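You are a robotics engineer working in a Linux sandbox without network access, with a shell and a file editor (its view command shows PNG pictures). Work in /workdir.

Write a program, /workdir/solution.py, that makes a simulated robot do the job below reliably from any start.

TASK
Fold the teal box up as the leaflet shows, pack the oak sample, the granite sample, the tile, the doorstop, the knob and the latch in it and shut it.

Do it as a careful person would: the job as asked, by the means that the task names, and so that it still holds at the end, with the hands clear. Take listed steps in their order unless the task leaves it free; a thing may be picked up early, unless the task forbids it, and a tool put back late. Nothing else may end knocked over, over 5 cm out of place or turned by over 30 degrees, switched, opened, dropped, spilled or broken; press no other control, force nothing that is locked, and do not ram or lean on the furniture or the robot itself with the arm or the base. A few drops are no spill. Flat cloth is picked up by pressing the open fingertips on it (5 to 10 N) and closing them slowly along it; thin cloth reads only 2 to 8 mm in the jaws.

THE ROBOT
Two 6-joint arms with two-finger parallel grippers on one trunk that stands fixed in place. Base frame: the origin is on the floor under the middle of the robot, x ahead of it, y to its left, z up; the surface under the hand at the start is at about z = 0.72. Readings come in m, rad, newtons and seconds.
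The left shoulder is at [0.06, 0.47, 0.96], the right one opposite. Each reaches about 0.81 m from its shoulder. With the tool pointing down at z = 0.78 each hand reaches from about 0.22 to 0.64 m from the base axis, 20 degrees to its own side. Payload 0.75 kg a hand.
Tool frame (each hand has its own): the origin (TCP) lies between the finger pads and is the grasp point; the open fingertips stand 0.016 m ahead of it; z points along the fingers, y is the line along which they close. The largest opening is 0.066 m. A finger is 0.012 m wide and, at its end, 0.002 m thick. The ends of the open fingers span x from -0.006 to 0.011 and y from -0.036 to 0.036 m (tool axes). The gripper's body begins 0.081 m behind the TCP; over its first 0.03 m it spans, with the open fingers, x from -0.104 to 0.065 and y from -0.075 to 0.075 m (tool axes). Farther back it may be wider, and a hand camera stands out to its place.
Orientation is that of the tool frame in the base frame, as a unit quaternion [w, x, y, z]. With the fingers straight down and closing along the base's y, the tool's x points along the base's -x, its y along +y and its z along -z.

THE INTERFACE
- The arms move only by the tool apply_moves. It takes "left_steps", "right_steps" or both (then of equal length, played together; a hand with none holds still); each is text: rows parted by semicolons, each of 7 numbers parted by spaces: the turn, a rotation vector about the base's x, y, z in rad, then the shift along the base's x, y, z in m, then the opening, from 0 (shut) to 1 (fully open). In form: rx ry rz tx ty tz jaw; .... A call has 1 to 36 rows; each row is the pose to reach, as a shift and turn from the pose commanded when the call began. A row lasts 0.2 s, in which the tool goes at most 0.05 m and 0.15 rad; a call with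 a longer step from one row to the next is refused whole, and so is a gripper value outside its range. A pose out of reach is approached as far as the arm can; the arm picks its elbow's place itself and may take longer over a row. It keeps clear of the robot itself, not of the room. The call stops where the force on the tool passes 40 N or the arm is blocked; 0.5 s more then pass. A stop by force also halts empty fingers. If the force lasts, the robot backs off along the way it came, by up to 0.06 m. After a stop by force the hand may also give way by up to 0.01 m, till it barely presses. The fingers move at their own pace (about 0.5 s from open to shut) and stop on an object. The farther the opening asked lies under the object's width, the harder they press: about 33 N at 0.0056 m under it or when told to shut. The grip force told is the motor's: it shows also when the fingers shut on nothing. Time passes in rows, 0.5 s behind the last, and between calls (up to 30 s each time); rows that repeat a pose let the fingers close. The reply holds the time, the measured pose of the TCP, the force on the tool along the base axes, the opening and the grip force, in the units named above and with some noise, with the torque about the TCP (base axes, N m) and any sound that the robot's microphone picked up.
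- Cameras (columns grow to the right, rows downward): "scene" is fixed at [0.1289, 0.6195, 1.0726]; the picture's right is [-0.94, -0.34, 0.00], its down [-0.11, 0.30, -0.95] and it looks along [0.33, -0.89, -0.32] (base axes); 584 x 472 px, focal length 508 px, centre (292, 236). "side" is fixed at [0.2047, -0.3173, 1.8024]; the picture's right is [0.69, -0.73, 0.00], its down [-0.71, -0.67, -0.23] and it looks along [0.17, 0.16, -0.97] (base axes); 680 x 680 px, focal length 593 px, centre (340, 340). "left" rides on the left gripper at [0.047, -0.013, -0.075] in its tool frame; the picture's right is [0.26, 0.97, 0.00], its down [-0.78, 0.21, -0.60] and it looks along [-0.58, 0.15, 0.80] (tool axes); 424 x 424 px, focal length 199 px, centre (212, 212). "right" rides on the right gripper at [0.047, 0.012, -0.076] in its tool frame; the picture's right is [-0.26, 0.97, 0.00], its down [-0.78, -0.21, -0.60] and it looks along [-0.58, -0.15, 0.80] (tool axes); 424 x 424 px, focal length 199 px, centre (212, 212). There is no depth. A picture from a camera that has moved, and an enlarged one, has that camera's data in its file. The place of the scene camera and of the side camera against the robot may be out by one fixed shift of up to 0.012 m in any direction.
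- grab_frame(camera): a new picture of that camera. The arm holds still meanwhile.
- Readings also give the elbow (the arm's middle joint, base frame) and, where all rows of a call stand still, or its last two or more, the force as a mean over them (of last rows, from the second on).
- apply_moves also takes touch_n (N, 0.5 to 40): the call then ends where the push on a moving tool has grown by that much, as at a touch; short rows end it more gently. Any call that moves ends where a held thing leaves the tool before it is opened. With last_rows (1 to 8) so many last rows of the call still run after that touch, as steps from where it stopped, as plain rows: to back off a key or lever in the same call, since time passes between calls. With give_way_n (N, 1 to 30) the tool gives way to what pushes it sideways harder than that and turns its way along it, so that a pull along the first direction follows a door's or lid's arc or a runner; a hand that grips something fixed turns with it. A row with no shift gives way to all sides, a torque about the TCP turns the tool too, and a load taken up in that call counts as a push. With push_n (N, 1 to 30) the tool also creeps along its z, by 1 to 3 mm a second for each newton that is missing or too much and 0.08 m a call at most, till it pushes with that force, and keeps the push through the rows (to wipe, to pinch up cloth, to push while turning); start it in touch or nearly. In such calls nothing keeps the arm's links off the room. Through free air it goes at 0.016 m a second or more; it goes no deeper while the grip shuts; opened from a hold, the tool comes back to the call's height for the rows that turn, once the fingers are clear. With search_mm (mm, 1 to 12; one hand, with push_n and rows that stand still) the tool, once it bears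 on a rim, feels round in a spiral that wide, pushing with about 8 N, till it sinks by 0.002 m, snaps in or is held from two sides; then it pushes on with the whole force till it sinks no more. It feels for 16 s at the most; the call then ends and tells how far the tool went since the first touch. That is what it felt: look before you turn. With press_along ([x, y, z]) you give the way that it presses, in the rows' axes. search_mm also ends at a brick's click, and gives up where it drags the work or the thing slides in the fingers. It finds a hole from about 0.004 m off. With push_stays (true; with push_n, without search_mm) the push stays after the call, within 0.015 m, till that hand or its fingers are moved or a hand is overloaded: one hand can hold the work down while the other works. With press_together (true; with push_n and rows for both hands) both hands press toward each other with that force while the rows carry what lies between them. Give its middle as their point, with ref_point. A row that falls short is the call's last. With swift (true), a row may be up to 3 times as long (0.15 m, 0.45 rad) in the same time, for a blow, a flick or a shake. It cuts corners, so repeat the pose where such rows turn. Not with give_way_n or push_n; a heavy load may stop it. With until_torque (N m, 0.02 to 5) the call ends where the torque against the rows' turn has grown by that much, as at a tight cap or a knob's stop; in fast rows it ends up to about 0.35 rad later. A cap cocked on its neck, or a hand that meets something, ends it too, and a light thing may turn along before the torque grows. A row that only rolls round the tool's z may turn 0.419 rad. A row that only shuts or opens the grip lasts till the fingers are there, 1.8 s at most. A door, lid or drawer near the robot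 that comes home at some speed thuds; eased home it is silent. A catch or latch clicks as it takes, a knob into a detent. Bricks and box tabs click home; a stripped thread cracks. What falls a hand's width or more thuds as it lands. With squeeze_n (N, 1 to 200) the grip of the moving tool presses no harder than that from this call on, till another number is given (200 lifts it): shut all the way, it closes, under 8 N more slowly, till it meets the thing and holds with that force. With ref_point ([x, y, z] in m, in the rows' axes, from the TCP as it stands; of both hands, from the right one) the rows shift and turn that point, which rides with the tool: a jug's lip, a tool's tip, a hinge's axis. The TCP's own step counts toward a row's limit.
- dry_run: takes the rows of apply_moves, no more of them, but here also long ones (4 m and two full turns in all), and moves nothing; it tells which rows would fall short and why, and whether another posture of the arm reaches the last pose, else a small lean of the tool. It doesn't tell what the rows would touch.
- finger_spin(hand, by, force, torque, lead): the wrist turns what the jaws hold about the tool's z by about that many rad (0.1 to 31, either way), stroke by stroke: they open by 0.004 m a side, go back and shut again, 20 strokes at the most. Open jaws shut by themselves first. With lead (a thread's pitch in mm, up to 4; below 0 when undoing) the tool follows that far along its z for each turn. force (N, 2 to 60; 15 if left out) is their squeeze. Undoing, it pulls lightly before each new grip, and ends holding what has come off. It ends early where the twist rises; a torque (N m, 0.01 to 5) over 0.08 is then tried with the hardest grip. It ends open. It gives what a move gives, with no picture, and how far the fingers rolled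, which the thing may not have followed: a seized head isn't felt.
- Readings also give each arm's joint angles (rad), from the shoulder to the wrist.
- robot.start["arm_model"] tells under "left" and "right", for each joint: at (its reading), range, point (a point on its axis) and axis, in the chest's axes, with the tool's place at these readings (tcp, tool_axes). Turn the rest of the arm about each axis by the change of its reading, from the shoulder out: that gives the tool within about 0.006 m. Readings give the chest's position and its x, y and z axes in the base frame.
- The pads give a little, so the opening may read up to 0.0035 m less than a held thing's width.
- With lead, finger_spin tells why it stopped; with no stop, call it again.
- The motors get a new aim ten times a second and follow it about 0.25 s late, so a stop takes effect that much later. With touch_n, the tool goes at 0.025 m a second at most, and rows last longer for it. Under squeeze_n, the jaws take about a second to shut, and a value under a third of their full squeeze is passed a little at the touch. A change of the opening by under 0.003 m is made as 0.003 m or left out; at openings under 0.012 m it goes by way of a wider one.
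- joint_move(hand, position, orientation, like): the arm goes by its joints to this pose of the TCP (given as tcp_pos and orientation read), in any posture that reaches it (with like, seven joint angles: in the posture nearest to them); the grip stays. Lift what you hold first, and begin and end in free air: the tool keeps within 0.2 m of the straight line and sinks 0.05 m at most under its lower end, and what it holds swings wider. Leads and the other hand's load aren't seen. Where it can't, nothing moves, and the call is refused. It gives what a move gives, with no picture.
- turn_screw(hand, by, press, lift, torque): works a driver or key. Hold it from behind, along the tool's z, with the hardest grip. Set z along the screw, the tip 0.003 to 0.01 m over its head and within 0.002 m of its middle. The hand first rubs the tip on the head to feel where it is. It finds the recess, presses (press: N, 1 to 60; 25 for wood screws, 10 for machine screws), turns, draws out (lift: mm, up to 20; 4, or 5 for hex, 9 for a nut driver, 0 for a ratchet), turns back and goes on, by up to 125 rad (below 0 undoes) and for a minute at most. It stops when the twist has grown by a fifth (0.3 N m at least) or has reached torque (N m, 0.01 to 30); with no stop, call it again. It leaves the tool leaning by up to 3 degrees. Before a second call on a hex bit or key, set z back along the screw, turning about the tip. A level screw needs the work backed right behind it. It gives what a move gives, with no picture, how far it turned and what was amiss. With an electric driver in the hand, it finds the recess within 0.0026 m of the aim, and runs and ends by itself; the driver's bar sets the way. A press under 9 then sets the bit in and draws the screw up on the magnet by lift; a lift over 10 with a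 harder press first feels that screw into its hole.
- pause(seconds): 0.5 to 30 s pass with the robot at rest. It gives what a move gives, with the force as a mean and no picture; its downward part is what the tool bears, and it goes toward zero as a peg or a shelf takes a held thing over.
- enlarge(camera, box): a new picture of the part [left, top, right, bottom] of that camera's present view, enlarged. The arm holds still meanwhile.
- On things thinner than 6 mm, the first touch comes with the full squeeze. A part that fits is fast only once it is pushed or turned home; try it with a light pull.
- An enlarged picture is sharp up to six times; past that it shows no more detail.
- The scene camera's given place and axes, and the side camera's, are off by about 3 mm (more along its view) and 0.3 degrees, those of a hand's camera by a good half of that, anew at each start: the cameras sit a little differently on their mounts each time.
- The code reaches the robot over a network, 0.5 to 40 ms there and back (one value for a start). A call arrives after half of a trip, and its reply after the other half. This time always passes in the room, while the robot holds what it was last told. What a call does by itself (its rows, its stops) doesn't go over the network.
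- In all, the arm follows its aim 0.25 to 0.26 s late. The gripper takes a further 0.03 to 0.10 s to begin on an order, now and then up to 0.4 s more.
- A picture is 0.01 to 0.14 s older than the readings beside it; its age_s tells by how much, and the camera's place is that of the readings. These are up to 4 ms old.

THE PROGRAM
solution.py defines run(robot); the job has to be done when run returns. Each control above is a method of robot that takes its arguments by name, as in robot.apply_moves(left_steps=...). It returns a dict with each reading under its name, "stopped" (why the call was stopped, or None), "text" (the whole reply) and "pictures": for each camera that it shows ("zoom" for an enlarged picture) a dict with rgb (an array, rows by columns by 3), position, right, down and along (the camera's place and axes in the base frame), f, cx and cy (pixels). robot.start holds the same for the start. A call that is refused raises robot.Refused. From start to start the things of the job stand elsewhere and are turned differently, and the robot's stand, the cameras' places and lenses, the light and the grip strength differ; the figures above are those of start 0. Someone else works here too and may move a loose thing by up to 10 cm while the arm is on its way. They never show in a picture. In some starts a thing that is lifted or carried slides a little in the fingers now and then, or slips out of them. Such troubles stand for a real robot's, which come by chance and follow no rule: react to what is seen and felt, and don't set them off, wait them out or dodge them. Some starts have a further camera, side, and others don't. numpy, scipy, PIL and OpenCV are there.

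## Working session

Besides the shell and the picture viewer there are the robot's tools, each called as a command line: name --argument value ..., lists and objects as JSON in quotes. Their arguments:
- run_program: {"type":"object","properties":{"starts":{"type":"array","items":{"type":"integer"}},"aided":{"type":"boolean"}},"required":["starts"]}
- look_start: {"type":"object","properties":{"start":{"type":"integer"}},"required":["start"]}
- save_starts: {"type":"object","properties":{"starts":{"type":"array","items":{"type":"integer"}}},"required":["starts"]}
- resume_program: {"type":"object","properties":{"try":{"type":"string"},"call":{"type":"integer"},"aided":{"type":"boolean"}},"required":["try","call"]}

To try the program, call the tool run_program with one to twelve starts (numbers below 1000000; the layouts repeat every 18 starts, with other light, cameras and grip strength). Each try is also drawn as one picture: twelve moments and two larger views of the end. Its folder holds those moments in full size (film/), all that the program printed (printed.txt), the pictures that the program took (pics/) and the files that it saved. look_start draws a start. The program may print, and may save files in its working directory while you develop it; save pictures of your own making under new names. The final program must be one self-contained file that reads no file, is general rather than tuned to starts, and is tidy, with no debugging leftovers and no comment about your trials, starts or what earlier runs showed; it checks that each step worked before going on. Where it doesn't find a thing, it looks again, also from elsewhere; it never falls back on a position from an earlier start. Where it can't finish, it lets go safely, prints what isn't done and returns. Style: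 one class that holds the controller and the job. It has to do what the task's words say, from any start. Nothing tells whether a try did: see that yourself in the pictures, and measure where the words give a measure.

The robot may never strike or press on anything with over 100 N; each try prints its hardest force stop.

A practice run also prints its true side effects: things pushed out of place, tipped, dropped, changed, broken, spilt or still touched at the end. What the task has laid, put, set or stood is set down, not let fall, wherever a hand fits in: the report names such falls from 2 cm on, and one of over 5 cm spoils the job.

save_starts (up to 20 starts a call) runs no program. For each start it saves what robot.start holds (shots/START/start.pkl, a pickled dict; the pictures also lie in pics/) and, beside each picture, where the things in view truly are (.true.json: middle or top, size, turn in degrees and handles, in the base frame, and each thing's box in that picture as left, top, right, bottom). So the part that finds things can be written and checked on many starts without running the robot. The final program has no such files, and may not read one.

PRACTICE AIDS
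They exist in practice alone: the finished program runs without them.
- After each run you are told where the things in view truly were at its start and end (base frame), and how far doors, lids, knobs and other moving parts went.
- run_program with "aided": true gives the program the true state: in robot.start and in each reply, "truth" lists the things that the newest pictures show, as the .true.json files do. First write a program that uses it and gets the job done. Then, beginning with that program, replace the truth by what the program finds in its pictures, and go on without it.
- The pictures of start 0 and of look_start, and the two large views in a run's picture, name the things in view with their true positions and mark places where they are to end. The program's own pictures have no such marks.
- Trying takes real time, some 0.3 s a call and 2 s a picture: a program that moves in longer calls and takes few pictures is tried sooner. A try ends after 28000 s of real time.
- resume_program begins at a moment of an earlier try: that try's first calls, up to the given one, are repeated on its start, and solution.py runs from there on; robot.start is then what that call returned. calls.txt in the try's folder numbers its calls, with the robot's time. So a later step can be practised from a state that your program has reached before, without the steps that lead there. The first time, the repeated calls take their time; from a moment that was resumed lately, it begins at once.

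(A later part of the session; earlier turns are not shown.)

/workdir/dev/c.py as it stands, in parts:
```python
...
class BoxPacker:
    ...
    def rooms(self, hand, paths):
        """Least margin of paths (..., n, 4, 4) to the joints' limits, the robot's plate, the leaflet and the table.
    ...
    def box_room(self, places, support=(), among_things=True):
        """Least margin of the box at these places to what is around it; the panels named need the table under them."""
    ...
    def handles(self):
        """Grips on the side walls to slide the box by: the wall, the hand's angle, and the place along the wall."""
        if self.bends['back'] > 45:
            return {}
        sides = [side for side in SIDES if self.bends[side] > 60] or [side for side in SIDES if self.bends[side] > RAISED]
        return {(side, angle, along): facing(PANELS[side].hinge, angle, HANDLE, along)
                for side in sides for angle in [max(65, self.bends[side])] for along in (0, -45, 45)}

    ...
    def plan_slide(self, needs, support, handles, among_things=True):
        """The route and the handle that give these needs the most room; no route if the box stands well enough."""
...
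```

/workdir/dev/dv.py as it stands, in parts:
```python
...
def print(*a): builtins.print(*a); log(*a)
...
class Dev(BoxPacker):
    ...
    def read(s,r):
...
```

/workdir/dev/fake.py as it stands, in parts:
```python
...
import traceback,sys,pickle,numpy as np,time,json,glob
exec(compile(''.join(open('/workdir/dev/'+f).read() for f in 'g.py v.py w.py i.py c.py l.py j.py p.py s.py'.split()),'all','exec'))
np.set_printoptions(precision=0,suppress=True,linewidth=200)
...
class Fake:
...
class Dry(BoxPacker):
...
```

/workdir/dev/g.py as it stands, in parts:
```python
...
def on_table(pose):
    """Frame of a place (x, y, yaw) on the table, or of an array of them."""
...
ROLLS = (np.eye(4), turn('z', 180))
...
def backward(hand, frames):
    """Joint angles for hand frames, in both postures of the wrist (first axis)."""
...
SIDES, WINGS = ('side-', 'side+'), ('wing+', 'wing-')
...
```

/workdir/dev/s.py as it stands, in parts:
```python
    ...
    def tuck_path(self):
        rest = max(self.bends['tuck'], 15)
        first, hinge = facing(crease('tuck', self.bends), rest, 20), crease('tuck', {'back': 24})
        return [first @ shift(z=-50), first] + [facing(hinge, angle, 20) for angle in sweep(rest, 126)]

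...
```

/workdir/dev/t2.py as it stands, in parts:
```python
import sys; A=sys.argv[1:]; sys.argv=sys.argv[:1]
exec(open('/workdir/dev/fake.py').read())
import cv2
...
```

resume_program --try "060_start5" --call 578 --aided true

```text
start 5: the program ran to its end; ended at 1376 s after 136 calls; force stops 0; side effects: none; picture: runs/063_start5/film.png
truly, at the start (base frame, m): teal box middle [0.34, -0.156, 0.721], turned -167.0 degrees; oak sample middle [0.373, 0.221, 0.729], turned -10.0 degrees; teal box inside top [0.34, -0.158, 0.723], turned -167.0 degrees; granite sample middle [0.613, 0.169, 0.729], turned 45.0 degrees; tile middle [0.476, 0.22, 0.729], turned 139.0 degrees; doorstop middle [0.562, 0.071, 0.731], turned -97.0 degrees; knob middle [0.304, 0.282, 0.731], turned -83.0 degrees; latch middle [0.423, 0.123, 0.73], turned 14.0 degrees; teal box front wall middle [0.311, -0.033, 0.721], turned to -0.0 degrees (shut 90.0, open 0.0); teal box wall top middle [0.305, -0.006, 0.721], turned to -0.0 degrees (shut 90.0, open 0.0); teal box inner wall middle [0.298, 0.02, 0.721], turned to 0.0 degrees (shut 90.0, open 0.0); teal box left front ear middle [0.429, -0.005, 0.721], turned to -0.0 degrees (shut 90.0, open 0.0); teal box left side middle [0.458, -0.129, 0.721], turned to 0.0 degrees (shut 90.0, open 0.0); teal box right front ear middle [0.193, -0.06, 0.721], turned to -0.0 degrees (shut 90.0, open 0.0); teal box right side middle [0.222, -0.184, 0.721], turned to 0.0 degrees (shut 90.0, open 0.0); teal box back wall middle [0.368, -0.279, 0.721], turned to -0.0 degrees (shut 90.0, open 0.0)
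truly, at the end (base frame, m): teal box middle [0.408, -0.136, 0.721], turned -170.0 degrees; oak sample middle [0.336, -0.093, 0.732], turned 104.0 degrees; teal box inside top [0.408, -0.138, 0.723], turned -170.0 degrees; granite sample middle [0.367, -0.19, 0.732], turned -78.0 degrees; tile middle [0.432, -0.07, 0.732], turned 105.0 degrees; doorstop middle [0.469, -0.183, 0.734], turned -105.0 degrees; knob middle [0.454, -0.129, 0.734], turned 52.0 degrees; latch middle [0.404, -0.136, 0.733], turned -76.0 degrees; teal box right back ear middle [0.356, -0.244, 0.746], turned to 89.7 degrees (shut 90.0, open 0.0); teal box back wall middle [0.425, -0.237, 0.746], turned to 86.8 degrees (shut 90.0, open 0.0); teal box right lid wing middle [0.318, -0.154, 0.765], turned to 90.5 degrees (shut 90.0, open 0.0); teal box lid middle [0.409, -0.144, 0.784], turned to 85.4 degrees (shut 90.0, open 0.0); teal box right side middle [0.313, -0.152, 0.746], turned to 89.7 degrees (shut 90.0, open 0.0); teal box left back ear middle [0.493, -0.221, 0.747], turned to 89.5 degrees (shut 90.0, open 0.0); teal box left lid wing middle [0.499, -0.123, 0.765], turned to 89.5 degrees (shut 90.0, open 0.0)
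truly, parts that move: teal box front wall turns from 90 (shut) to 0 (open) degrees: -0 at the start, -0 to 89.5 on the way, 89.5 at the end; teal box wall top turns from 90 (shut) to 0 (open) degrees: -0 at the start, -0 to 80.5 on the way, 80.5 at the end; teal box inner wall turns from 90 (shut) to 0 (open) degrees: 0 at the start, 0 to 98.6 on the way, 98.5 at the end; teal box left front ear turns from 90 (shut) to 0 (open) degrees: -0 at the start, -0 to -0 on the way, -0 at the end; teal box left side turns from 90 (shut) to 0 (open) degrees: 0 at the start, 0 to 88.9 on the way, 88.9 at the end; teal box right front ear turns from 90 (shut) to 0 (open) degrees: -0 at the start, -0 to 89.9 on the way, 89.6 at the end; teal box right side turns from 90 (shut) to 0 (open) degrees: 0 at the start, 0 to 91.6 on the way, 89.7 at the end; teal box back wall turns from 90 (shut) to 0 (open) degrees: -0 at the start, -0 to 86.8 on the way, 86.8 at the end
578 bend_wing w+ w1.9 >[550 -20 -16] (595 err[1 3 0] fe+ 82/90 fe- 82/90 a[0.93 0.93]) w1.9 >[510 -20 -16] (612 err[1 3 0] fe+ 82/90 fe- 81/90 a[0.98 0.98]) w3.0 (629 err[2 3 0] fe+ 82/90 fe- 81/90 a[0.99 0.99]) | back 22 w+ 90 tuck -8
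629 bend_wing w- w1.9 >[510 -20 -8] (646 err[2 3 0] fe+ 82/90 fe- 81/90 a[0.99 0.99]) w2.7 (664 err[2 3 0] fe+ 82/90 fe- 81/90 a[1.00 1.00]) | w- 91
664 bend_tuck  w1.9 (679 err[0 3 1] fe+ 82/90 fe- 81/90 a[0.98 0.98]) | tuck 75
679 swing_lid  w1.9 >[410 -140 8] (696 err[2 3 0] fe+ 82/90 fe- 81/90 a[0.98 0.98]) (712 err[2 2 0] fe+ 82/90 fe- 81/90 w+ 135/90 tuck 67/91 a[0.99 0.99]) | back 87 lid 85 tuck 91
The box is folded, packed and shut.
END calls 714 t 1376 cpu 26 {'oak ': '-63 55 12', 'gran': '-50 -46 12', 'tile': '35 61 12', 'door': '52 -57 14', 'knob': '47 -1 14', 'latc': '-4 1 13'}
```

```bash
cd /workdir/dev && grep -B2 -E "[a-z ]\(-?[0-9]+ -?[0-9]+\)" ../runs/063*/full.txt | cut -c1-190; ./fl 063 "swing" xxx | tail -11 | head -7
```

```text
== 578 bend_wing w+
   581 glance by[0.0 -0.9 -0.0] err[0.7 2.2 0.1] fe+ 82/90 fe- 82/90 be+ 94/90 w- 5/0
    584 r move w25.9 e[-1 0 -1] F[-3 -4 1] box[-1 -2 0 0]  oak (-53 52) knob(48 -11) latc(-1 -4) tile(47 50) door(50 -61) gran(-50 -46)
    585 r jaws 0 w1.9 e[1 0 -1] F[-1 -1 4] box[0 -2 0 0] s- 90
    586 r move w1.9 e[1 0 -1] F[-2 -1 4] box[0 -2 0 0] 
    587 r move w1.9 e[-7 5 -5] F[-10 -6 2] box[203 -26 -23 0] back 18 oak (-62 57) knob(46 -2) latc(-3 1) tile(36 61)
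--
    669 r move w34.0 e[0 0 -0] F[3 0 -4] box[-1 -2 0 0] 
    670 r jaws 0 w1.9 e[1 0 2] F[2 -1 -0] box[-2 -2 0 0] back 20 lid -1 tuck 14
    671 r move w1.9 e[-3 0 -0] F[-3 -3 1] box[-2 -2 -1 0] back 23 lid 1 tuck 125 oak (-64 54)
--
    686 r jaws 0 w1.9 e[0 -2 0] F[-5 -8 3] box[-1 -1 -1 0] 
    687 r move w1.9 e[0 -3 -0] F[-5 -9 2] box[-1 -1 -1 0] 
    688 r move w1.9 e[0 0 -0] F[3 6 -5] box[-84 -125 22 0] back 21 door(52 -58)
702 r move w44.8 e[-1 -3 -2] F[-5 -5 1] box[-3 -3 0 0] 
703 r move w44.8 e[-2 -1 -0] F[-6 -6 0] box[-3 -3 0 0] 
704 r move w45.4 e[1 0 8] F[-8 -9 13] box[-3 -3 0 0] lid 86 tuck 93
705 r move w45.4 e[2 0 7] F[-6 -7 21] box[-3 -2 0 0] 
706 r move w45.4 e[2 -5 8] F[-8 -8 19] box[-3 -2 0 0] 
707 r wait w45.4 e[2 -4 7] F[-6 -6 19] box[-3 -2 0 0] 
708 r move w44.8 e[-2 -1 2] F[1 1 -4] box[-3 -2 0 0] tuck 91
```

```bash
cd /workdir/dev && cat > /tmp/r.py <<'E'
import sys; sys.argv=['x']
import base64,zlib
exec(open('/workdir/dev/fake.py').read().replace(".read() for f in",".read().replace('(87 - angle / 11)','72') for f in"))
np.set_printoptions(precision=2)
d=Dry(Fake(5)); d.__dict__.update(pickle.loads(zlib.decompress(base64.b64decode(open('/workdir/runs/060_start5/state_578.txt').read()))))
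p=d.plan_slide([('right', path) for path in (*map(d.wing_path, WINGS), d.tuck_path())],(),d.handles())
print(p.key,p.room,d.leaflet[:2,[0,3]])
fr=on_table(p.route)@p.handle
for roll in ROLLS:
    print(d.rooms('right',(fr@roll)[None]).ravel())
q=backward('right',fr)
for r,a,b in zip(p.route,q[0],d.box_room(p.route)): print(r.round(),a,b.round())
E
python3 /tmp/r.py
```

```text
('side-', np.float64(90.35220192189261), 45) 5.757106880831476 [[   0.97  632.  ]
 [  -0.23 -175.  ]]
[10.83 -9.12]
[10.76 -9.11]
[335. -21.   9.] [ 1.12  0.59  1.74  0.01  0.82 -0.61] 42.0
[353. -21.   7.] [ 1.09  0.62  1.69  0.01  0.84 -0.6 ] 63.0
[371. -21.   5.] [ 1.07  0.64  1.64  0.01  0.86 -0.59] 77.0
[388. -21.   3.] [ 1.04  0.67  1.58  0.01  0.89 -0.58] 74.0
[406. -21.   1.] [ 1.01  0.7   1.52  0.01  0.92 -0.57] 68.0
[424. -21.  -1.] [ 0.99  0.73  1.46  0.01  0.95 -0.56] 62.0
[442. -20.  -3.] [ 0.97  0.77  1.39  0.01  0.99 -0.55] 56.0
[442. -20.  -3.] [ 0.97  0.77  1.39  0.01  0.99 -0.55] 56.0
[460. -20.  -6.] [ 0.94  0.8   1.31  0.01  1.03 -0.53] 49.0
[478. -20.  -8.] [ 0.92  0.85  1.23  0.01  1.07 -0.52] 40.0
[496. -20. -10.] [ 0.9   0.89  1.14  0.01  1.12 -0.5 ] 32.0
[514. -20. -12.] [ 0.88  0.95  1.03  0.01  1.17 -0.49] 23.0
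[532. -20. -14.] [ 0.86  1.01  0.91  0.01  1.23 -0.47] 15.0
[550. -20. -16.] [ 0.84  1.08  0.76  0.01  1.31 -0.45] 7.0
```

```bash
cd /workdir && cat mk && wc -l dev/*.py && cat dev/g.py dev/c.py
```

```text
cat: mk: No such file or directory
```

```bash
cd /workdir && cat dev/p.py dev/s.py
```

```text
    # ------------------------------------------------------------ packing
    def thing_places(self):
        """Places of all the things, packed or not, in the base frame."""
        return {**self.things, **{name: self.from_box(spot) for name, spot in self.packed.items()}}

    def from_box(self, spots):
        spots = np.asarray(spots, float)
        return np.concatenate([apply(self.box, spots * (1, 1, 0))[..., :2], spots[..., 2:] + self.place[2]], -1)

    def obstacles(self, but):
        """Points along the edges of the box and round the tops of the other things."""
        points = [apply(self.box, rim_points(self.bends, 6))]
        for name, place in self.thing_places().items():
            if name != but:
                kind = KINDS[name]
                points += [apply(on_table(place), along_outline(kind.outline * size, 6, kind.height)) for size in (1, 0.4)]
        return np.concatenate(points)

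    @staticmethod
    def hover(grips):
        """From where the hand's camera has in view what is to be gripped."""
        frames = grips @ shift(z=-HOVER / 2)
        frames[..., 2, 3] = grips[..., 2, 3] + HOVER
        return frames

    def usable(self, hand, grips, width, points):
        """Margins of grips that are come to from above."""
        rooms = self.room(hand, np.stack([shift(z=HOVER) @ grips, self.hover(grips), grips], 1), ROLLS[:1])
        for i in np.flatnonzero(rooms > 0):
            rooms[i] = min(rooms[i], 2 * hand_gap(grips[i], width, points) + 6)
        return rooms

    def plan_move(self, name, goals, costs=0.0):
        """The best hand and grip to take a thing to one of these places, where it has to lie free."""
        kind, points = KINDS[name], self.obstacles(name)
        local = np.abs(apply(inverse(on_table(goals)), points)[..., :2])
        apart = np.linalg.norm(local, axis=-1) - kind.radius if kind.round else (local - kind.outline.max(0)).max(-1)
        free = apart.min(1) > 3
        goals, costs = goals[free], (costs - np.minimum(apart.min(1), 12))[free]
        best, plan = -np.inf, None
        for hand, roll, (about, width, skews) in itertools.product(HANDS, ROLLS, kind.grips) if len(goals) else ():
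            grips = [shift(kind.hold, 0, 7.5 + lean / 20 if kind.domed else 11.5) @ turn('z', about) @ shift(-lean / 9)
                     @ turn('y', lean) @ DOWN @ shift(z=6) @ roll for lean in LEANS]
            askew = shift(kind.hold) @ turn('z', skews) @ shift(-kind.hold)
            starts = on_table(self.things[name]) @ askew
            takes = np.array([self.usable(hand, starts @ grip, min(width + 24, OPEN), points) for grip in grips])
            takes = np.where(takes > 4, np.minimum(takes, 16), -np.inf) - LEANS[:, None] / 3 \
                - (not kind.round) * np.abs(skews) / 2 - 14 * (about % 180 > 0)
            if takes.max() + 16 - costs.min() <= best:
                continue
            puts = np.array([self.usable(hand, on_table(goals) @ shift(z=CARD) @ grip, width + 6, points) for grip in grips])
            puts = np.where(puts > 4, np.minimum(puts, 16), -np.inf) - costs
            tilts = np.abs(LEANS[:, None] - LEANS)
            scores = takes.max(1)[:, None] + puts.max(1) - np.where(tilts > 20, np.inf, tilts / 2)
            if scores.max() > best:
                best, (i, j) = scores.max(), np.unravel_index(scores.argmax(), scores.shape)
                k = takes[i].argmax()
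                plan = SimpleNamespace(name=name, hand=hand, width=width, skew=skews[k], take=askew[k] @ grips[i],
                                       put=grips[j], goal=goals[puts[j].argmax()], score=best)
        return plan

    def plan_packing(self, name):
        """A move to one of the thing's own slots, or to any free spot of the tray once those are blocked."""
        yaws = range(0, 360, 30) if KINDS[name].round else (90, -90)
        plan = self.plan_move(name, self.from_box([(x, y, yaw) for x, y in KINDS[name].slots for yaw in yaws]))
        if plan is None and self.counted:
            spots = grid_of(range(-66, 67, 12), range(-66, 67, 12), (0, 90, 180, -90))
            plan = self.plan_move(name, self.from_box(spots))
        return plan

    def plan_fetch(self, name, route=None):
        """A move to a free spot of the table, clear of a route of the box, where the left hand can take the thing upright."""
        spots = grid_of(range(280, 561, 40), range(80, 401, 40), range(0, 360, 45))
        far = np.linalg.norm(spots[:, :2] - SHOULDER['left'][:2], axis=1)
        good = (self.within_table(spots) > 45) & (far < 540) & (self.clearance(on_table(spots)[:, :3, 3]) > 80)
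        if route is not None:
            good &= self.gaps_to(route, spots[:, :2]).min(0) > KINDS[name].radius + 25
        costs = far / 50 - np.minimum(self.within_table(spots), 140) / 10
        return self.plan_move(name, spots[good], costs[good]) if good.any() else None

    def clear_way(self, route):
        """Set aside the things that lie on a route of the box."""
        for name in sorted(self.things, key=lambda name: -self.things[name][1]):
            if self.gaps_to(route, self.things[name][None, :2]).min() < KINDS[name].radius + 9:
                if plan := self.plan_fetch(name, route):
                    self.move_thing(plan)

    def move_thing(self, plan):
        """Look at a thing from just over it, take it, and set it down at the plan's goal."""
        name, hand, arm = plan.name, plan.hand, self.arms[plan.hand]
        self.park(HANDS[hand == 'left'])
        self.handling = True
        up, planned = shift(z=HOVER), self.things[name]
        take = on_table(planned) @ plan.take
        self.approach(hand, [self.hover(take), take], OPEN, BASE, ROLLS[:1])
        place = self.spot(hand, name)
        if np.abs((place - planned) * (1, 1, 0.7)).max() > 12:
            raise Slip('the %s lies elsewhere now' % name)
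        take = on_table(place) @ plan.take
        arm.jaw = min(plan.width + 22 + abs(plan.skew) / 2, OPEN)
        self.move(hand, shift(z=30) @ take, settle=True, frame=BASE)
        if KINDS[name].domed:  # only its foot can be held, with the fingertips on the table
            self.move(hand, shift(z=7) @ take, step=15, settle=True, frame=BASE)
            self.move(hand, take, push=4, frame=BASE)
        else:
            self.move(hand, take, step=15, settle=True, frame=BASE)
        self.grip(hand, plan.width - 5, plan.width + 3, squeeze=KINDS[name].squeeze)
        try:
            self.move(hand, up @ take, step=7, push=0, frame=BASE)
            packing = self.in_tray(plan.goal)
            spot = vec(*apply(inverse(self.box), vec(*plan.goal[:2], TABLE))[:2], plan.goal[2] - self.place[2])
            put = on_table(plan.goal) @ shift(z=CARD * packing) @ plan.put
            self.carry(hand, put)
            if packing:
                self.glance(hand, held=KINDS[name].radius)
            self.move(hand, shift(z=25) @ put, step=15, settle=True, frame=BASE)
            self.move(hand, put, step=8, push=3, frame=BASE)
            if arm.width < plan.width - 6:
                raise Slip('the %s has slipped out' % name)
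        except Slip:
            if arm.width > plan.width - 6:
                self.put_back(hand, take)
            raise
        self.jaws(hand, arm.width + 9)
        if packing:
            self.packed[name] = spot
            del self.things[name]
        else:
            self.things[name] = plan.goal
        self.move(hand, up @ put, step=20, push=0, frame=BASE)
        self.handling = False

    def carry(self, hand, grip):
        self.travel(hand, self.choose_posture(hand, np.array([shift(z=HOVER) @ grip, grip]), ROLLS[:1])[1])

    def put_back(self, hand, take):
        self.rise(hand, HOVER)
        self.carry(hand, take)
        self.move(hand, take, step=12, push=3, frame=BASE)

    def pack(self):
        """Pack one thing; where none can be, bring the tray or a thing to where it can."""
        def best(planner):
            return max(filter(None, map(planner, self.things)), key=lambda plan: plan.score, default=None)

        slots = [facing(shift(x, y, CARD) @ turn('z', 90), 70, 8) @ turn('z', 90) for x in (-48, 48) for y in (-54, 50)]
        plan = best(self.plan_packing)
        if plan is None or plan.score < 32:
            self.make_room([('left', [shift(z=HOVER) @ slot, slot]) for slot in slots], clearing=plan is None)
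            plan = best(self.plan_packing) or best(self.plan_fetch)
        if plan is None:
            self.counted = True
            plan = best(self.plan_packing)
        if plan is None:
            raise Slip('no hand can take the ' + ' or the '.join(self.things))
        self.move_thing(plan)

    # ------------------------------------------------------------ shutting
    def bend_flap(self, name, path, back):
        """Bend a flap of the lid far over, hold it there, and let it come back along a second path."""
        self.make_room([('right', path())])
        frames = self.take_hold(path, 34, 'back', 'lid', name)
        self.grip('right', 1.5, 9)
        self.move('right', frames[2:], twist=7)
        self.wait(25)
        self.move('right', back, twist=7)
        self.jaws('right', 26)
        self.move('right', back[-1] @ shift(z=-45))

    @staticmethod
    def wing_grip(wing, back, angle, lid=-2.0):
        """The hand comes along a wing's hinge from the lid's end; toward the end it turns, to keep off the lid."""
        hinge = crease(wing, {'back': back, 'lid': lid})
        way = -np.sign(PANELS[wing].hinge[1, 1])
        return facing(hinge, angle, 33, way * 57) @ turn('y', -way * (87 - angle / 11))

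    def wing_path(self, wing):
        rest = self.bends[wing]
        first = self.wing_grip(wing, self.bends['back'], rest, self.bends['lid'])
        first[:3, :3] = self.wing_grip(wing, 28, rest)[:3, :3]
        return [first @ shift(z=-50), first] + [self.wing_grip(wing, 35, angle) for angle in sweep(rest, 168)]

    def bend_wing(self, wing):
        back = [self.wing_grip(wing, 35, angle) for angle in sweep(150, 95)] + [self.wing_grip(wing, 22, 95)]
        self.make_room([('right', path) for path in (*map(self.wing_path, WINGS), self.tuck_path())])
        self.bend_flap(wing, lambda: self.wing_path(wing), back)

    def tuck_path(self):
        rest = max(self.bends['tuck'], 15)
        first, hinge = facing(crease('tuck', self.bends), rest, 20), crease('tuck', {'back': 24})
        return [first @ shift(z=-50), first] + [facing(hinge, angle, 20) for angle in sweep(rest, 126)]

    def bend_tuck(self):
        self.bend_flap('tuck', self.tuck_path, [facing(crease('tuck', {'back': 24}), angle, 20) for angle in sweep(120, 75)])

    @staticmethod
    def on_lid(back, lid, out, angle, off, width=0.0):
        """The hand points from `angle`, with a fingertip `off` the lid's outer face and `out` from its hinge."""
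        tip = crease('lid', {'back': back}) @ turn('y', -lid) @ shift(out, 0, -CARD / 2 - off)
        return facing(shift(0, tip[1, 3], tip[2, 3]) @ turn('z', -90), angle, 0, off=-width / 2)

    def fork_path(self, lid):
        return [self.on_lid(90, max(lid + more, least), out, max(lid + more, least) + lean, off, FORK)
                for more, least, out, lean, off in FORKING]

    def tuck_in(self, path):
        """One finger draws the tuck flap in behind the front wall, while the other presses the lid shut."""
        self.move('right', path[:1], step=10, twist=4)
        self.move('right', path[1:], step=10, twist=4)
        self.move('right', path[-1], push=6)
        self.move('right', shift(y=5) @ path[-1], step=2)
        self.wait(15)
        self.move('right', shift(z=80) @ path[-1], push=0)

    def swing_lid(self):
        """Push the back wall up and the lid over, so that its wings slide down inside the side walls, and shut it."""
        swing, fork = [self.on_lid(*key, 2) for key in SWINGING], self.fork_path(66)[1:]
        self.make_room([('right', swing + fork)])
        self.approach('right', swing + fork, 0)
        self.glance('right', 'back', 'lid')
        self.move('right', swing[1:], step=15, twist=5)
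        self.arms['right'].jaw = FORK
        self.move('right', self.on_lid(90, 66, 182, 66, 1, FORK), step=10)
        self.tuck_in(fork)

    def press_lid(self):
        """Shut a lid that stands ajar."""
        self.approach('right', self.fork_path(min(self.bends['lid'], 70)), FORK)
        self.glance('right', 'lid', 'tuck')
        self.tuck_in(self.fork_path(min(self.bends['lid'], 70))[1:])

    # ------------------------------------------------------------ the job
    def next_step(self):
        """What is to be done next, with what, and the bends that it should leave; none once the box is shut."""
        bends = self.bends
        if bends['back'] > 70 and bends['lid'] > 40:
            return None if bends['lid'] > 87 and bends['tuck'] > 40 else (self.press_lid, (), SHUT)
        flat = [ear for ear in EARS if bends[PANELS[ear].parent] < 70]
        if flat:
            ear = max(flat, key=lambda name: bends[name] + bends[PANELS[name].parent])
            side = PANELS[ear].parent
            if bends[side] > RAISED:
                return self.stand_side, (side,), {side: 82, ear: bends[ear]}
            if bends[ear] > TIPPED:
                return self.raise_side, (ear,), {side: 24, ear: bends[ear]}
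            ear = self.handiest_ear(flat)
            return self.tip_ear, (ear,), {ear: 23}
        if bends['front'] < 75:
            return self.front_step()
        if not self.locked:
            return self.lock_front, (), LOCKED
        if bends['back'] + 0.8 * bends['lid'] < 7:
            return self.start_back, (), {'back': 15, 'lid': -2}
        if self.things:
            return self.pack, (), None
        for wing in WINGS:
            if bends[wing] < 79 and bends['tuck'] < 40:
                return self.bend_wing, (wing,), {wing: 85, 'back': 21, 'lid': -3, 'tuck': min(bends['tuck'], 74) - 5}
        if bends['tuck'] < 55:
            return self.bend_tuck, (), {'tuck': 74, 'back': 21, 'lid': -3}
        return self.swing_lid, (), SHUT

    def front_step(self):
        bends = self.bends
        if bends['rim'] + bends['inner'] > 35 and bends['front'] > 20:
            return self.roll_in, (), LOCKED
        if bends['front'] > 33:
            return self.curl_rim, (), {'front': 43, 'rim': 52}
        if bends['front'] > RAISED:
            return self.raise_front, (), {'front': 47, 'rim': 0, 'front ear+': 88, 'front ear-': 88}
        for mark in '-+':
            ears = tuple(ear for ear in EARS if ear[-1] == mark and bends[ear] < 75)
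            if ears:
                return self.turn_ears, ears, {'side' + mark: 82, **dict.fromkeys(ears, 89)}
        return self.start_front, (), {'front': 25, 'front ear-': 88, 'side-': 82}

    def perform(self, action, arguments, bends):
        """Do one step and look at what came of it."""
        try:
            action(*arguments)
            if bends or not self.things:
                self.survey(bends)
            return
        except (Slip, self.robot.Refused) as trouble:
            print('%s did not work: %s' % (action.__name__.replace('_', ' '), trouble))
        for _ in range(3):
            with contextlib.suppress(Slip, self.robot.Refused):
                self.let_go()
                self.survey(bends)
                if self.handling or action == self.pack:
                    self.look_for_things()
                    self.handling = False
                return
        raise Stuck('the hands do not get to where they can see the box')

    def work(self):
        try:
            self.get_ready()
            while step := self.next_step():
                task = step[0].__name__.replace('_', ' '), step[1], len(self.packed)
                self.attempt = self.tries[task]
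                self.tries[task] += 1
                if self.attempt >= MOST_TRIES:
                    raise Stuck('%s keeps failing' % task[0])
                self.perform(*step)
            print('The box is folded, packed and shut.')
        except (Stuck, Slip, self.robot.Refused) as trouble:
            left = [name for name in KINDS if name not in self.packed]
            print('Not done (%s): the box is %s; not packed: %s.' % (
                trouble, 'not shut' if self.locked else 'neither folded up nor shut', ', '.join(left) or 'nothing'))
            self.let_go()
        for hand in HANDS:
            with contextlib.suppress(Slip, self.robot.Refused):
                self.park(hand)
```

```bash
cd /workdir/dev && cat mk && wc -l *.py && cat g.py
```

```text
#!/bin/bash
# mk final | mk dev [stop-steps] [run-number call]
cd /workdir/dev; CORE="g.py v.py w.py i.py c.py l.py j.py p.py s.py"
if [ "$1" = final ]; then cat $CORE r.py > ../solution.py
else cat $CORE dv.py > ../solution.py; echo "STOP='$2'" >> ../solution.py
  if [ -n "$3" ]; then echo "STATE='$(cat $(ls -d ../runs/$3* | head -1)/state_$4.txt)'" >> ../solution.py; else echo "STATE=None" >> ../solution.py; fi
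fi
python3 -m py_compile ../solution.py
   385 c.py
    43 cal.py
    37 cal2.py
    15 cal3.py
   107 dv.py
    57 fake.py
   290 g.py
   144 i.py
   270 j.py
   171 l.py
    19 lay.py
    12 mont.py
    19 o.py
   157 p.py
     4 r.py
   158 s.py
    14 show.py
     2 sub.py
    18 t1.py
    20 t2.py
    20 t3.py
   192 v.py
   129 w.py
    22 ws.py
    22 x_probe.py
    13 x_slip.py
  2340 total
import collections
import contextlib
import itertools
from types import SimpleNamespace

import cv2
import numpy as np
from scipy.spatial import cKDTree
from scipy.spatial.transform import Rotation

# Lengths are in mm and angles in degrees; joint angles alone are in radians.
HANDS = ('left', 'right')
TABLE = 720.0
OPEN = 65.9
BASE = np.eye(4)
MOST_TRIES = 6


def vec(*values):
    return np.array(values, float)


def shift(x=0.0, y=0.0, z=0.0):
    frame = np.eye(4)
    frame[:3, 3] = x, y, z
    return frame


def spin(rotvec):
    frame = np.eye(4)
    frame[:3, :3] = Rotation.from_rotvec(rotvec).as_matrix()
    return frame


def turn(axis, degrees):
    """Turn about 'x', 'y' or 'z'; an array of angles gives an array of frames."""
    angle = np.radians(degrees)
    i, j = {'x': (1, 2), 'y': (2, 0), 'z': (0, 1)}[axis]
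    frame = np.zeros(np.shape(angle) + (4, 4)) + np.eye(4)
    frame[..., i, i] = frame[..., j, j] = np.cos(angle)
    frame[..., j, i] = np.sin(angle)
    frame[..., i, j] = -np.sin(angle)
    return frame


def inverse(frame):
    return np.linalg.inv(frame)


def apply(frame, points):
    return points @ np.swapaxes(frame[..., :3, :3], -1, -2) + (frame[..., None, :3, 3] if np.ndim(points) > 1 else frame[..., :3, 3])


def turn_between(a, b):
    return Rotation.from_matrix(b[:3, :3] @ a[:3, :3].T).as_rotvec()


def gap(a, b):
    """Distance and angle between two frames."""
    return np.linalg.norm(b[:3, 3] - a[:3, 3]), np.degrees(np.linalg.norm(turn_between(a, b)))


def blend(a, b, share):
    frame = spin(share * turn_between(a, b)) @ a
    frame[:3, 3] = a[:3, 3] + share * (b[:3, 3] - a[:3, 3])
    return frame


def sweep(first, last, step=10.0):
    return np.linspace(first, last, int(np.ceil(abs(last - first) / step)) + 1)


def grid_of(*ranges):
    return np.array(list(itertools.product(*ranges)), float)


def on_table(pose):
    """Frame of a place (x, y, yaw) on the table, or of an array of them."""
    pose = np.asarray(pose, float)
    frame = turn('z', pose[..., 2])
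    frame[..., :2, 3] = pose[..., :2]
    frame[..., 2, 3] = TABLE
    return frame


# ---------------------------------------------------------------- the arms
# A hand's frame has the tool's axes and lies midway between the fingertips.
SHOULDER = {'left': vec(60, 470, 960), 'right': vec(60, -470, 960)}
JOINT_SIGN = {'left': vec(-1, 1, 1, -1, 1, -1), 'right': np.ones(6)}
JOINT_AXES = 'zyyzyz'
LINKS = ((0, 0, 0), (59.5, 0, 300), (0, 0, 300), (0, 0, 0), (0, 0, 0), (0, 0, 199.8))
JOINT_LOW = vec(-3.05, -1.81, 0.30, -3.05, -1.83, -3.05)
JOINT_HIGH = vec(3.05, 1.22, 3.10, 3.05, 2.19, 3.05)
JOINT_STIFFNESS = vec(150, 300, 230, 25, 170, 15) * 1000  # N mm per rad
TIPS = shift(2, 0, 15)
DOWN = turn('y', 180)
ROLLS = (np.eye(4), turn('z', 180))
HAND_HULL = np.array(
    [(x, y, -65) for x in (-28, 28) for y in (-45, 45)]
    + [(x, y, z) for x in (-66, 63) for y in (-75, 75) for z in (-96, -126)]
    + [(-110, y, z) for y in (-30, 30) for z in (-100, -160)]
    + [(x, y, z) for x in (-35, 35) for y in (-35, 35) for z in (-155, -185, -215)], float)
OPEN_HULL = np.r_[HAND_HULL, [(0, side * (38 + 0.36 * back), -back) for side in (-1, 1) for back in (25, 45, 65, 85)]]
PLATE_FRONT, PLATE_TOP = 180.0, 833.0
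NEAREST_LEAFLET = 540.0  # the hands keep short of this till the leaflet has been seen


def hand_gap(frames, width, points):
    """For each hand frame, how far the nearest of these points stays from the hand."""
    x, y, z = np.moveaxis(apply(inverse(frames), points), -1, 0)
    y, back = np.abs(y), -z
    finger = np.maximum.reduce([np.abs(x) - 7 - 0.31 * back, y - width / 2 - 2 - 0.36 * back,
                                width / 2 + 0.07 * back - y, z, back - 96])
    rail = np.maximum.reduce([np.abs(x) - 65, y - 75, 96 - back, back - 128])
    wrist = np.maximum.reduce([np.abs(x + 25) - 85, y - 35, 96 - back, back - 240])
    return np.minimum(finger, np.minimum(rail, wrist)).min(-1)


def chain(hand, q):
    """Frames of the six joints and, last, of the hand."""
    frame, frames = shift(*SHOULDER[hand]), []
    for axis, angle, link in zip(JOINT_AXES, np.moveaxis(np.degrees(q), -1, 0), LINKS):
        frame = frame @ turn(axis, angle)
        frames.append(frame)
        frame = frame @ shift(*link)
    return np.array(frames + [frame @ TIPS])


def forward(hand, q):
    return chain(hand, q)[-1]


def backward(hand, frames):
    """Joint angles for hand frames, in both postures of the wrist (first axis)."""
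    wrist = (frames @ inverse(shift(*LINKS[5]) @ TIPS))[..., :3, 3] - SHOULDER[hand]
    out, up = np.hypot(wrist[..., 0], wrist[..., 1]), wrist[..., 2]
    upper, lower, crook = np.hypot(59.5, 300), 300.0, np.arctan2(59.5, 300)
    bend = np.arccos(np.clip((out ** 2 + up ** 2 - upper ** 2 - lower ** 2) / (2 * upper * lower), -1, 1))
    q1 = np.arctan2(wrist[..., 1], wrist[..., 0])
    q2 = np.arctan2(out, up) - np.arctan2(lower * np.sin(bend), upper + lower * np.cos(bend)) - crook
    q3 = bend + crook
    m = turn('y', -np.degrees(q2 + q3)) @ turn('z', -np.degrees(q1)) @ frames
    q4, q6 = np.arctan2(m[..., 1, 2], m[..., 0, 2]), np.arctan2(m[..., 2, 1], -m[..., 2, 0])
    q5 = np.arccos(np.clip(m[..., 2, 2], -1, 1))
    return np.stack([np.stack([q1, q2, q3, q4, q5, q6], -1),
                     np.stack([q1, q2, q3, q4 - np.copysign(np.pi, q4), -q5, q6 - np.copysign(np.pi, q6)], -1)])


def follow(hand, frame, like):
    """Joint angles for a frame near the posture `like`, with the wrist bent the same way."""
    return like + (backward(hand, frame)[int(like[4] < 0)] - like + np.pi) % (2 * np.pi) - np.pi


def joint_rates(hand, q):
    """For each joint, how the fingertips shift and the hand turns with it."""
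    frames = chain(hand, q)
    axes = np.array([frame[:3, 'xyz'.index(axis)] for frame, axis in zip(frames, JOINT_AXES)])
    return np.c_[np.cross(axes, frames[6, :3, 3] - frames[:6, :3, 3]), axes]


def lowest(hand, q):
    frame = forward(hand, q)
    return min(frame[2, 3], apply(frame, HAND_HULL)[:, 2].min()) - TABLE


def lift(hand, q, height):
    """Postures by which a hand goes about straight up, till no part of it is lower than this over the table."""
    path = [q]
    while len(path) < 14 and lowest(hand, q) < height:
        rates = joint_rates(hand, q) * vec(1, 1, 1, 150, 150, 150)
        q = q + np.linalg.solve(rates @ rates.T + 500 * np.eye(6), rates[:, 2] * 22)
        path.append(q := np.clip(q, JOINT_LOW + 0.04, JOINT_HIGH - 0.04))


# ---------------------------------------------------------------- the box
# Its frame lies on the table under the middle of the floor; y points to the front wall.
CARD = 3.0


def make_panels():
    """Each panel's parent, its hinge (x outward, z up) and its outline, all in the flat blank."""
    def whole(half):
        return half + [(-x, y) for x, y in half[::-1]]

    def hinge(x, y, heading):
        return shift(x, y, CARD / 2) @ turn('z', heading)

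    panels = {
        'floor': (None, np.eye(4), whole([(96.5, -101.5), (96.5, 101.5)])),
        'front': ('floor', hinge(0, 101.5, 90), whole([(96.5, 101.5), (98, 107), (98, 150.5)])),
        'rim': ('front', hinge(0, 150.5, 90), whole([(93.8, 150.5), (93.8, 157.3)])),
        'inner': ('rim', hinge(0, 157.3, 90),
                  whole([(93.8, 157.3), (91, 203.5), (71, 203.5), (69, 206.3), (38, 206.3), (36, 203.5)])),
        'back': ('floor', hinge(0, -101.5, -90), whole([(96.3, -151), (96.3, -101.5)])),
        'lid': ('back', hinge(0, -151, -90), whole([(92.5, -344), (92.5, -151)])),
        'tuck': ('lid', hinge(0, -343, -90), whole([(75.5, -385), (86, -343)]))}
    for mark, k in (('+', 1), ('-', -1)):
        def half(outline):
            return [(k * x, y) for x, y in outline[::k]]
        panels['side' + mark] = ('floor', hinge(k * 96.5, 0, 90 - 90 * k),
                                 half([(96.5, -99), (145.5, -99), (145.5, 99), (96.5, 99)]))
        panels['front ear' + mark] = ('side' + mark, hinge(k * 122, 98.2, 90),
                                      half([(100, 98.2), (143.7, 98.2), (143.7, 136.5), (134.5, 157), (100, 157)]))
        panels['back ear' + mark] = ('side' + mark, hinge(k * 122, -98.2, -90),
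                                     half([(100, -155), (134.3, -155), (143.5, -135.5), (143.5, -98.2), (100, -98.2)]))
        panels['wing' + mark] = ('lid', hinge(k * 91, -255, 90 - 90 * k),
                                 half([(91, -337.5), (133, -321.5), (133, -202), (122, -181), (114, -170.5),
                                       (107, -164), (100, -160), (91, -157.5)]))
    return {name: SimpleNamespace(parent=parent, hinge=frame, unhinge=inverse(frame), outline=np.array(outline, float))
            for name, (parent, frame, outline) in panels.items()}


PANELS = make_panels()
EARS = ('front ear-', 'back ear-', 'front ear+', 'back ear+')
SIDES, WINGS = ('side-', 'side+'), ('wing+', 'wing-')
TIPPED = 15.0  # an ear that stands this far off the table can be held by its edges
RAISED = 14.0  # a wall that stands this far off the table can be held by its faces
HANDLE = 33.0  # how far from its hinge a side wall is held to slide the box
LOCKED = {'front': 89.5, 'rim': 81, 'inner': 98, 'side+': 89, 'side-': 89}
SHUT = {'back': 90, 'lid': 92, 'tuck': 87, 'wing+': 88, 'wing-': 88}
# Rolling the front wall in: the outer fingertip's y and z, the hand's lean, its opening and its push.
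ROLLING = ((190, 35, 55, 50, 0), (125, 33, 55, 50, 0), (105.5, 39.3, 55, 50, (0, -3, 0)), (105.5, 39.3, 35, 47, (0, -2, -2)),
           (105.5, 39.3, 15, 47, 4), (105, 28, 10, 44, 5), (105, 20, 4, 39, 5), (104, 15, -4, 29, 3), (103.5, 15, -3, 20, 0),
           (103, 17, 2, 10, 0))
# Swinging the lid over: the bends of the back wall and the lid, where the fingertip pushes, and from which angle.
SWINGING = ((8, 0, 215, 50), (8, 0, 165, 50), (25, 0, 165, 50), (50, 0, 165, 55), (70, 0, 165, 60), (90, 0, 165, 65),
            (90, 20, 165, 65), (90, 35, 165, 65), (90, 50, 165, 65), (90, 60, 165, 65), (90, 66, 165, 66))
# Tucking in: the lid's bend (beyond its rest, and at least), the fingertip's place on it, the lean, and the gap.
FORK = 45.0
FORKING = ((0, 0, 182, 35, 40), (1, 0, 182, 35, 1), (3, 0, 149, 35, 1), (0, 75, 149, 35, 1), (0, 81, 149, 35, 1),
           (0, 82, 152, 20, 1), (0, 86, 160, 0, 1), (0, 90, 165, -5, 1))


def folded(bends):
    """For each panel, the frame that takes its flat outline to where these bends put it."""
    frames = {}
    for name, panel in PANELS.items():
        own = panel.hinge @ turn('y', -bends.get(name, 0.0)) @ panel.unhinge
        frames[name] = frames[panel.parent] @ own if panel.parent else own
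    return frames


def crease(name, bends):
    """Frame of a panel's hinge, fixed to its parent."""
    return folded(bends)[PANELS[name].parent] @ PANELS[name].hinge


def facing(hinge, angle, out, along=0.0, off=0.0):
    """Hand that points at a hinge from `angle`, its tips `out` from it and `off` to the outer side."""
    return hinge @ turn('y', -angle) @ shift(out, along, -off) @ turn('y', -90) @ turn('z', 90)


def along_outline(outline, step, height):
    edges = [np.linspace(a, b, int(np.linalg.norm(b - a) / step) + 1, endpoint=False)
             for a, b in zip(outline, np.roll(outline, -1, 0))]
    return np.insert(np.concatenate(edges), 2, height, axis=1)


def rim_points(bends, step=20.0):
    """Points all round every panel, in the box's frame."""
    return np.concatenate([apply(frame, along_outline(PANELS[name].outline, step, CARD / 2))
                           for name, frame in folded(bends).items()])


# ---------------------------------------------------------------- the things to pack
def oblong(length, width, middle=0.0):
    return np.array([(middle + x * length / 2, y * width / 2) for x, y in ((-1, -1), (1, -1), (1, 1), (-1, 1))])


def disc(diameter):
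    angles = np.radians(np.arange(0, 360, 20))
    return diameter / 2 * np.c_[np.cos(angles), np.sin(angles)]


def kind(outline, height, width, slots, hold=0.0, ends=(), skews=(14, 26), domed=False, squeeze=25):
    """A thing's grips are its turn in the hand, its width there, and how far askew the jaws may come to it."""
    round_ = len(outline) > 4
    grips = [(0, width, np.arange(0, 360, 20))] if round_ \
        else [(about, width, np.r_[0, skews, np.negative(skews)]) for about in (0, 180)] + [(about, 60, vec(0)) for about in ends]
    return SimpleNamespace(outline=outline, height=height, slots=slots, hold=hold, round=round_, grips=grips,
                           domed=domed, squeeze=squeeze, radius=np.linalg.norm(outline, axis=1).max())


BLOCK = kind(oblong(60, 42), 18, 42, ((-50, 50), (-50, -54), (50, 50)), ends=(90, 270))
KINDS = {'oak sample': BLOCK, 'granite sample': BLOCK, 'tile': BLOCK,
         'doorstop': kind(disc(44), 22, 44, ((52, -62),), domed=True), 'knob': kind(disc(32), 22, 32, ((52, -10),), squeeze=10),
         'latch': kind(oblong(69, 44), 20, 20, ((0, -2),), hold=-8.0, skews=(14, 26, 38, 48))}
LEANS = vec(0, 10, 20, 30, 40, 50)
HOVER = 70.0
```

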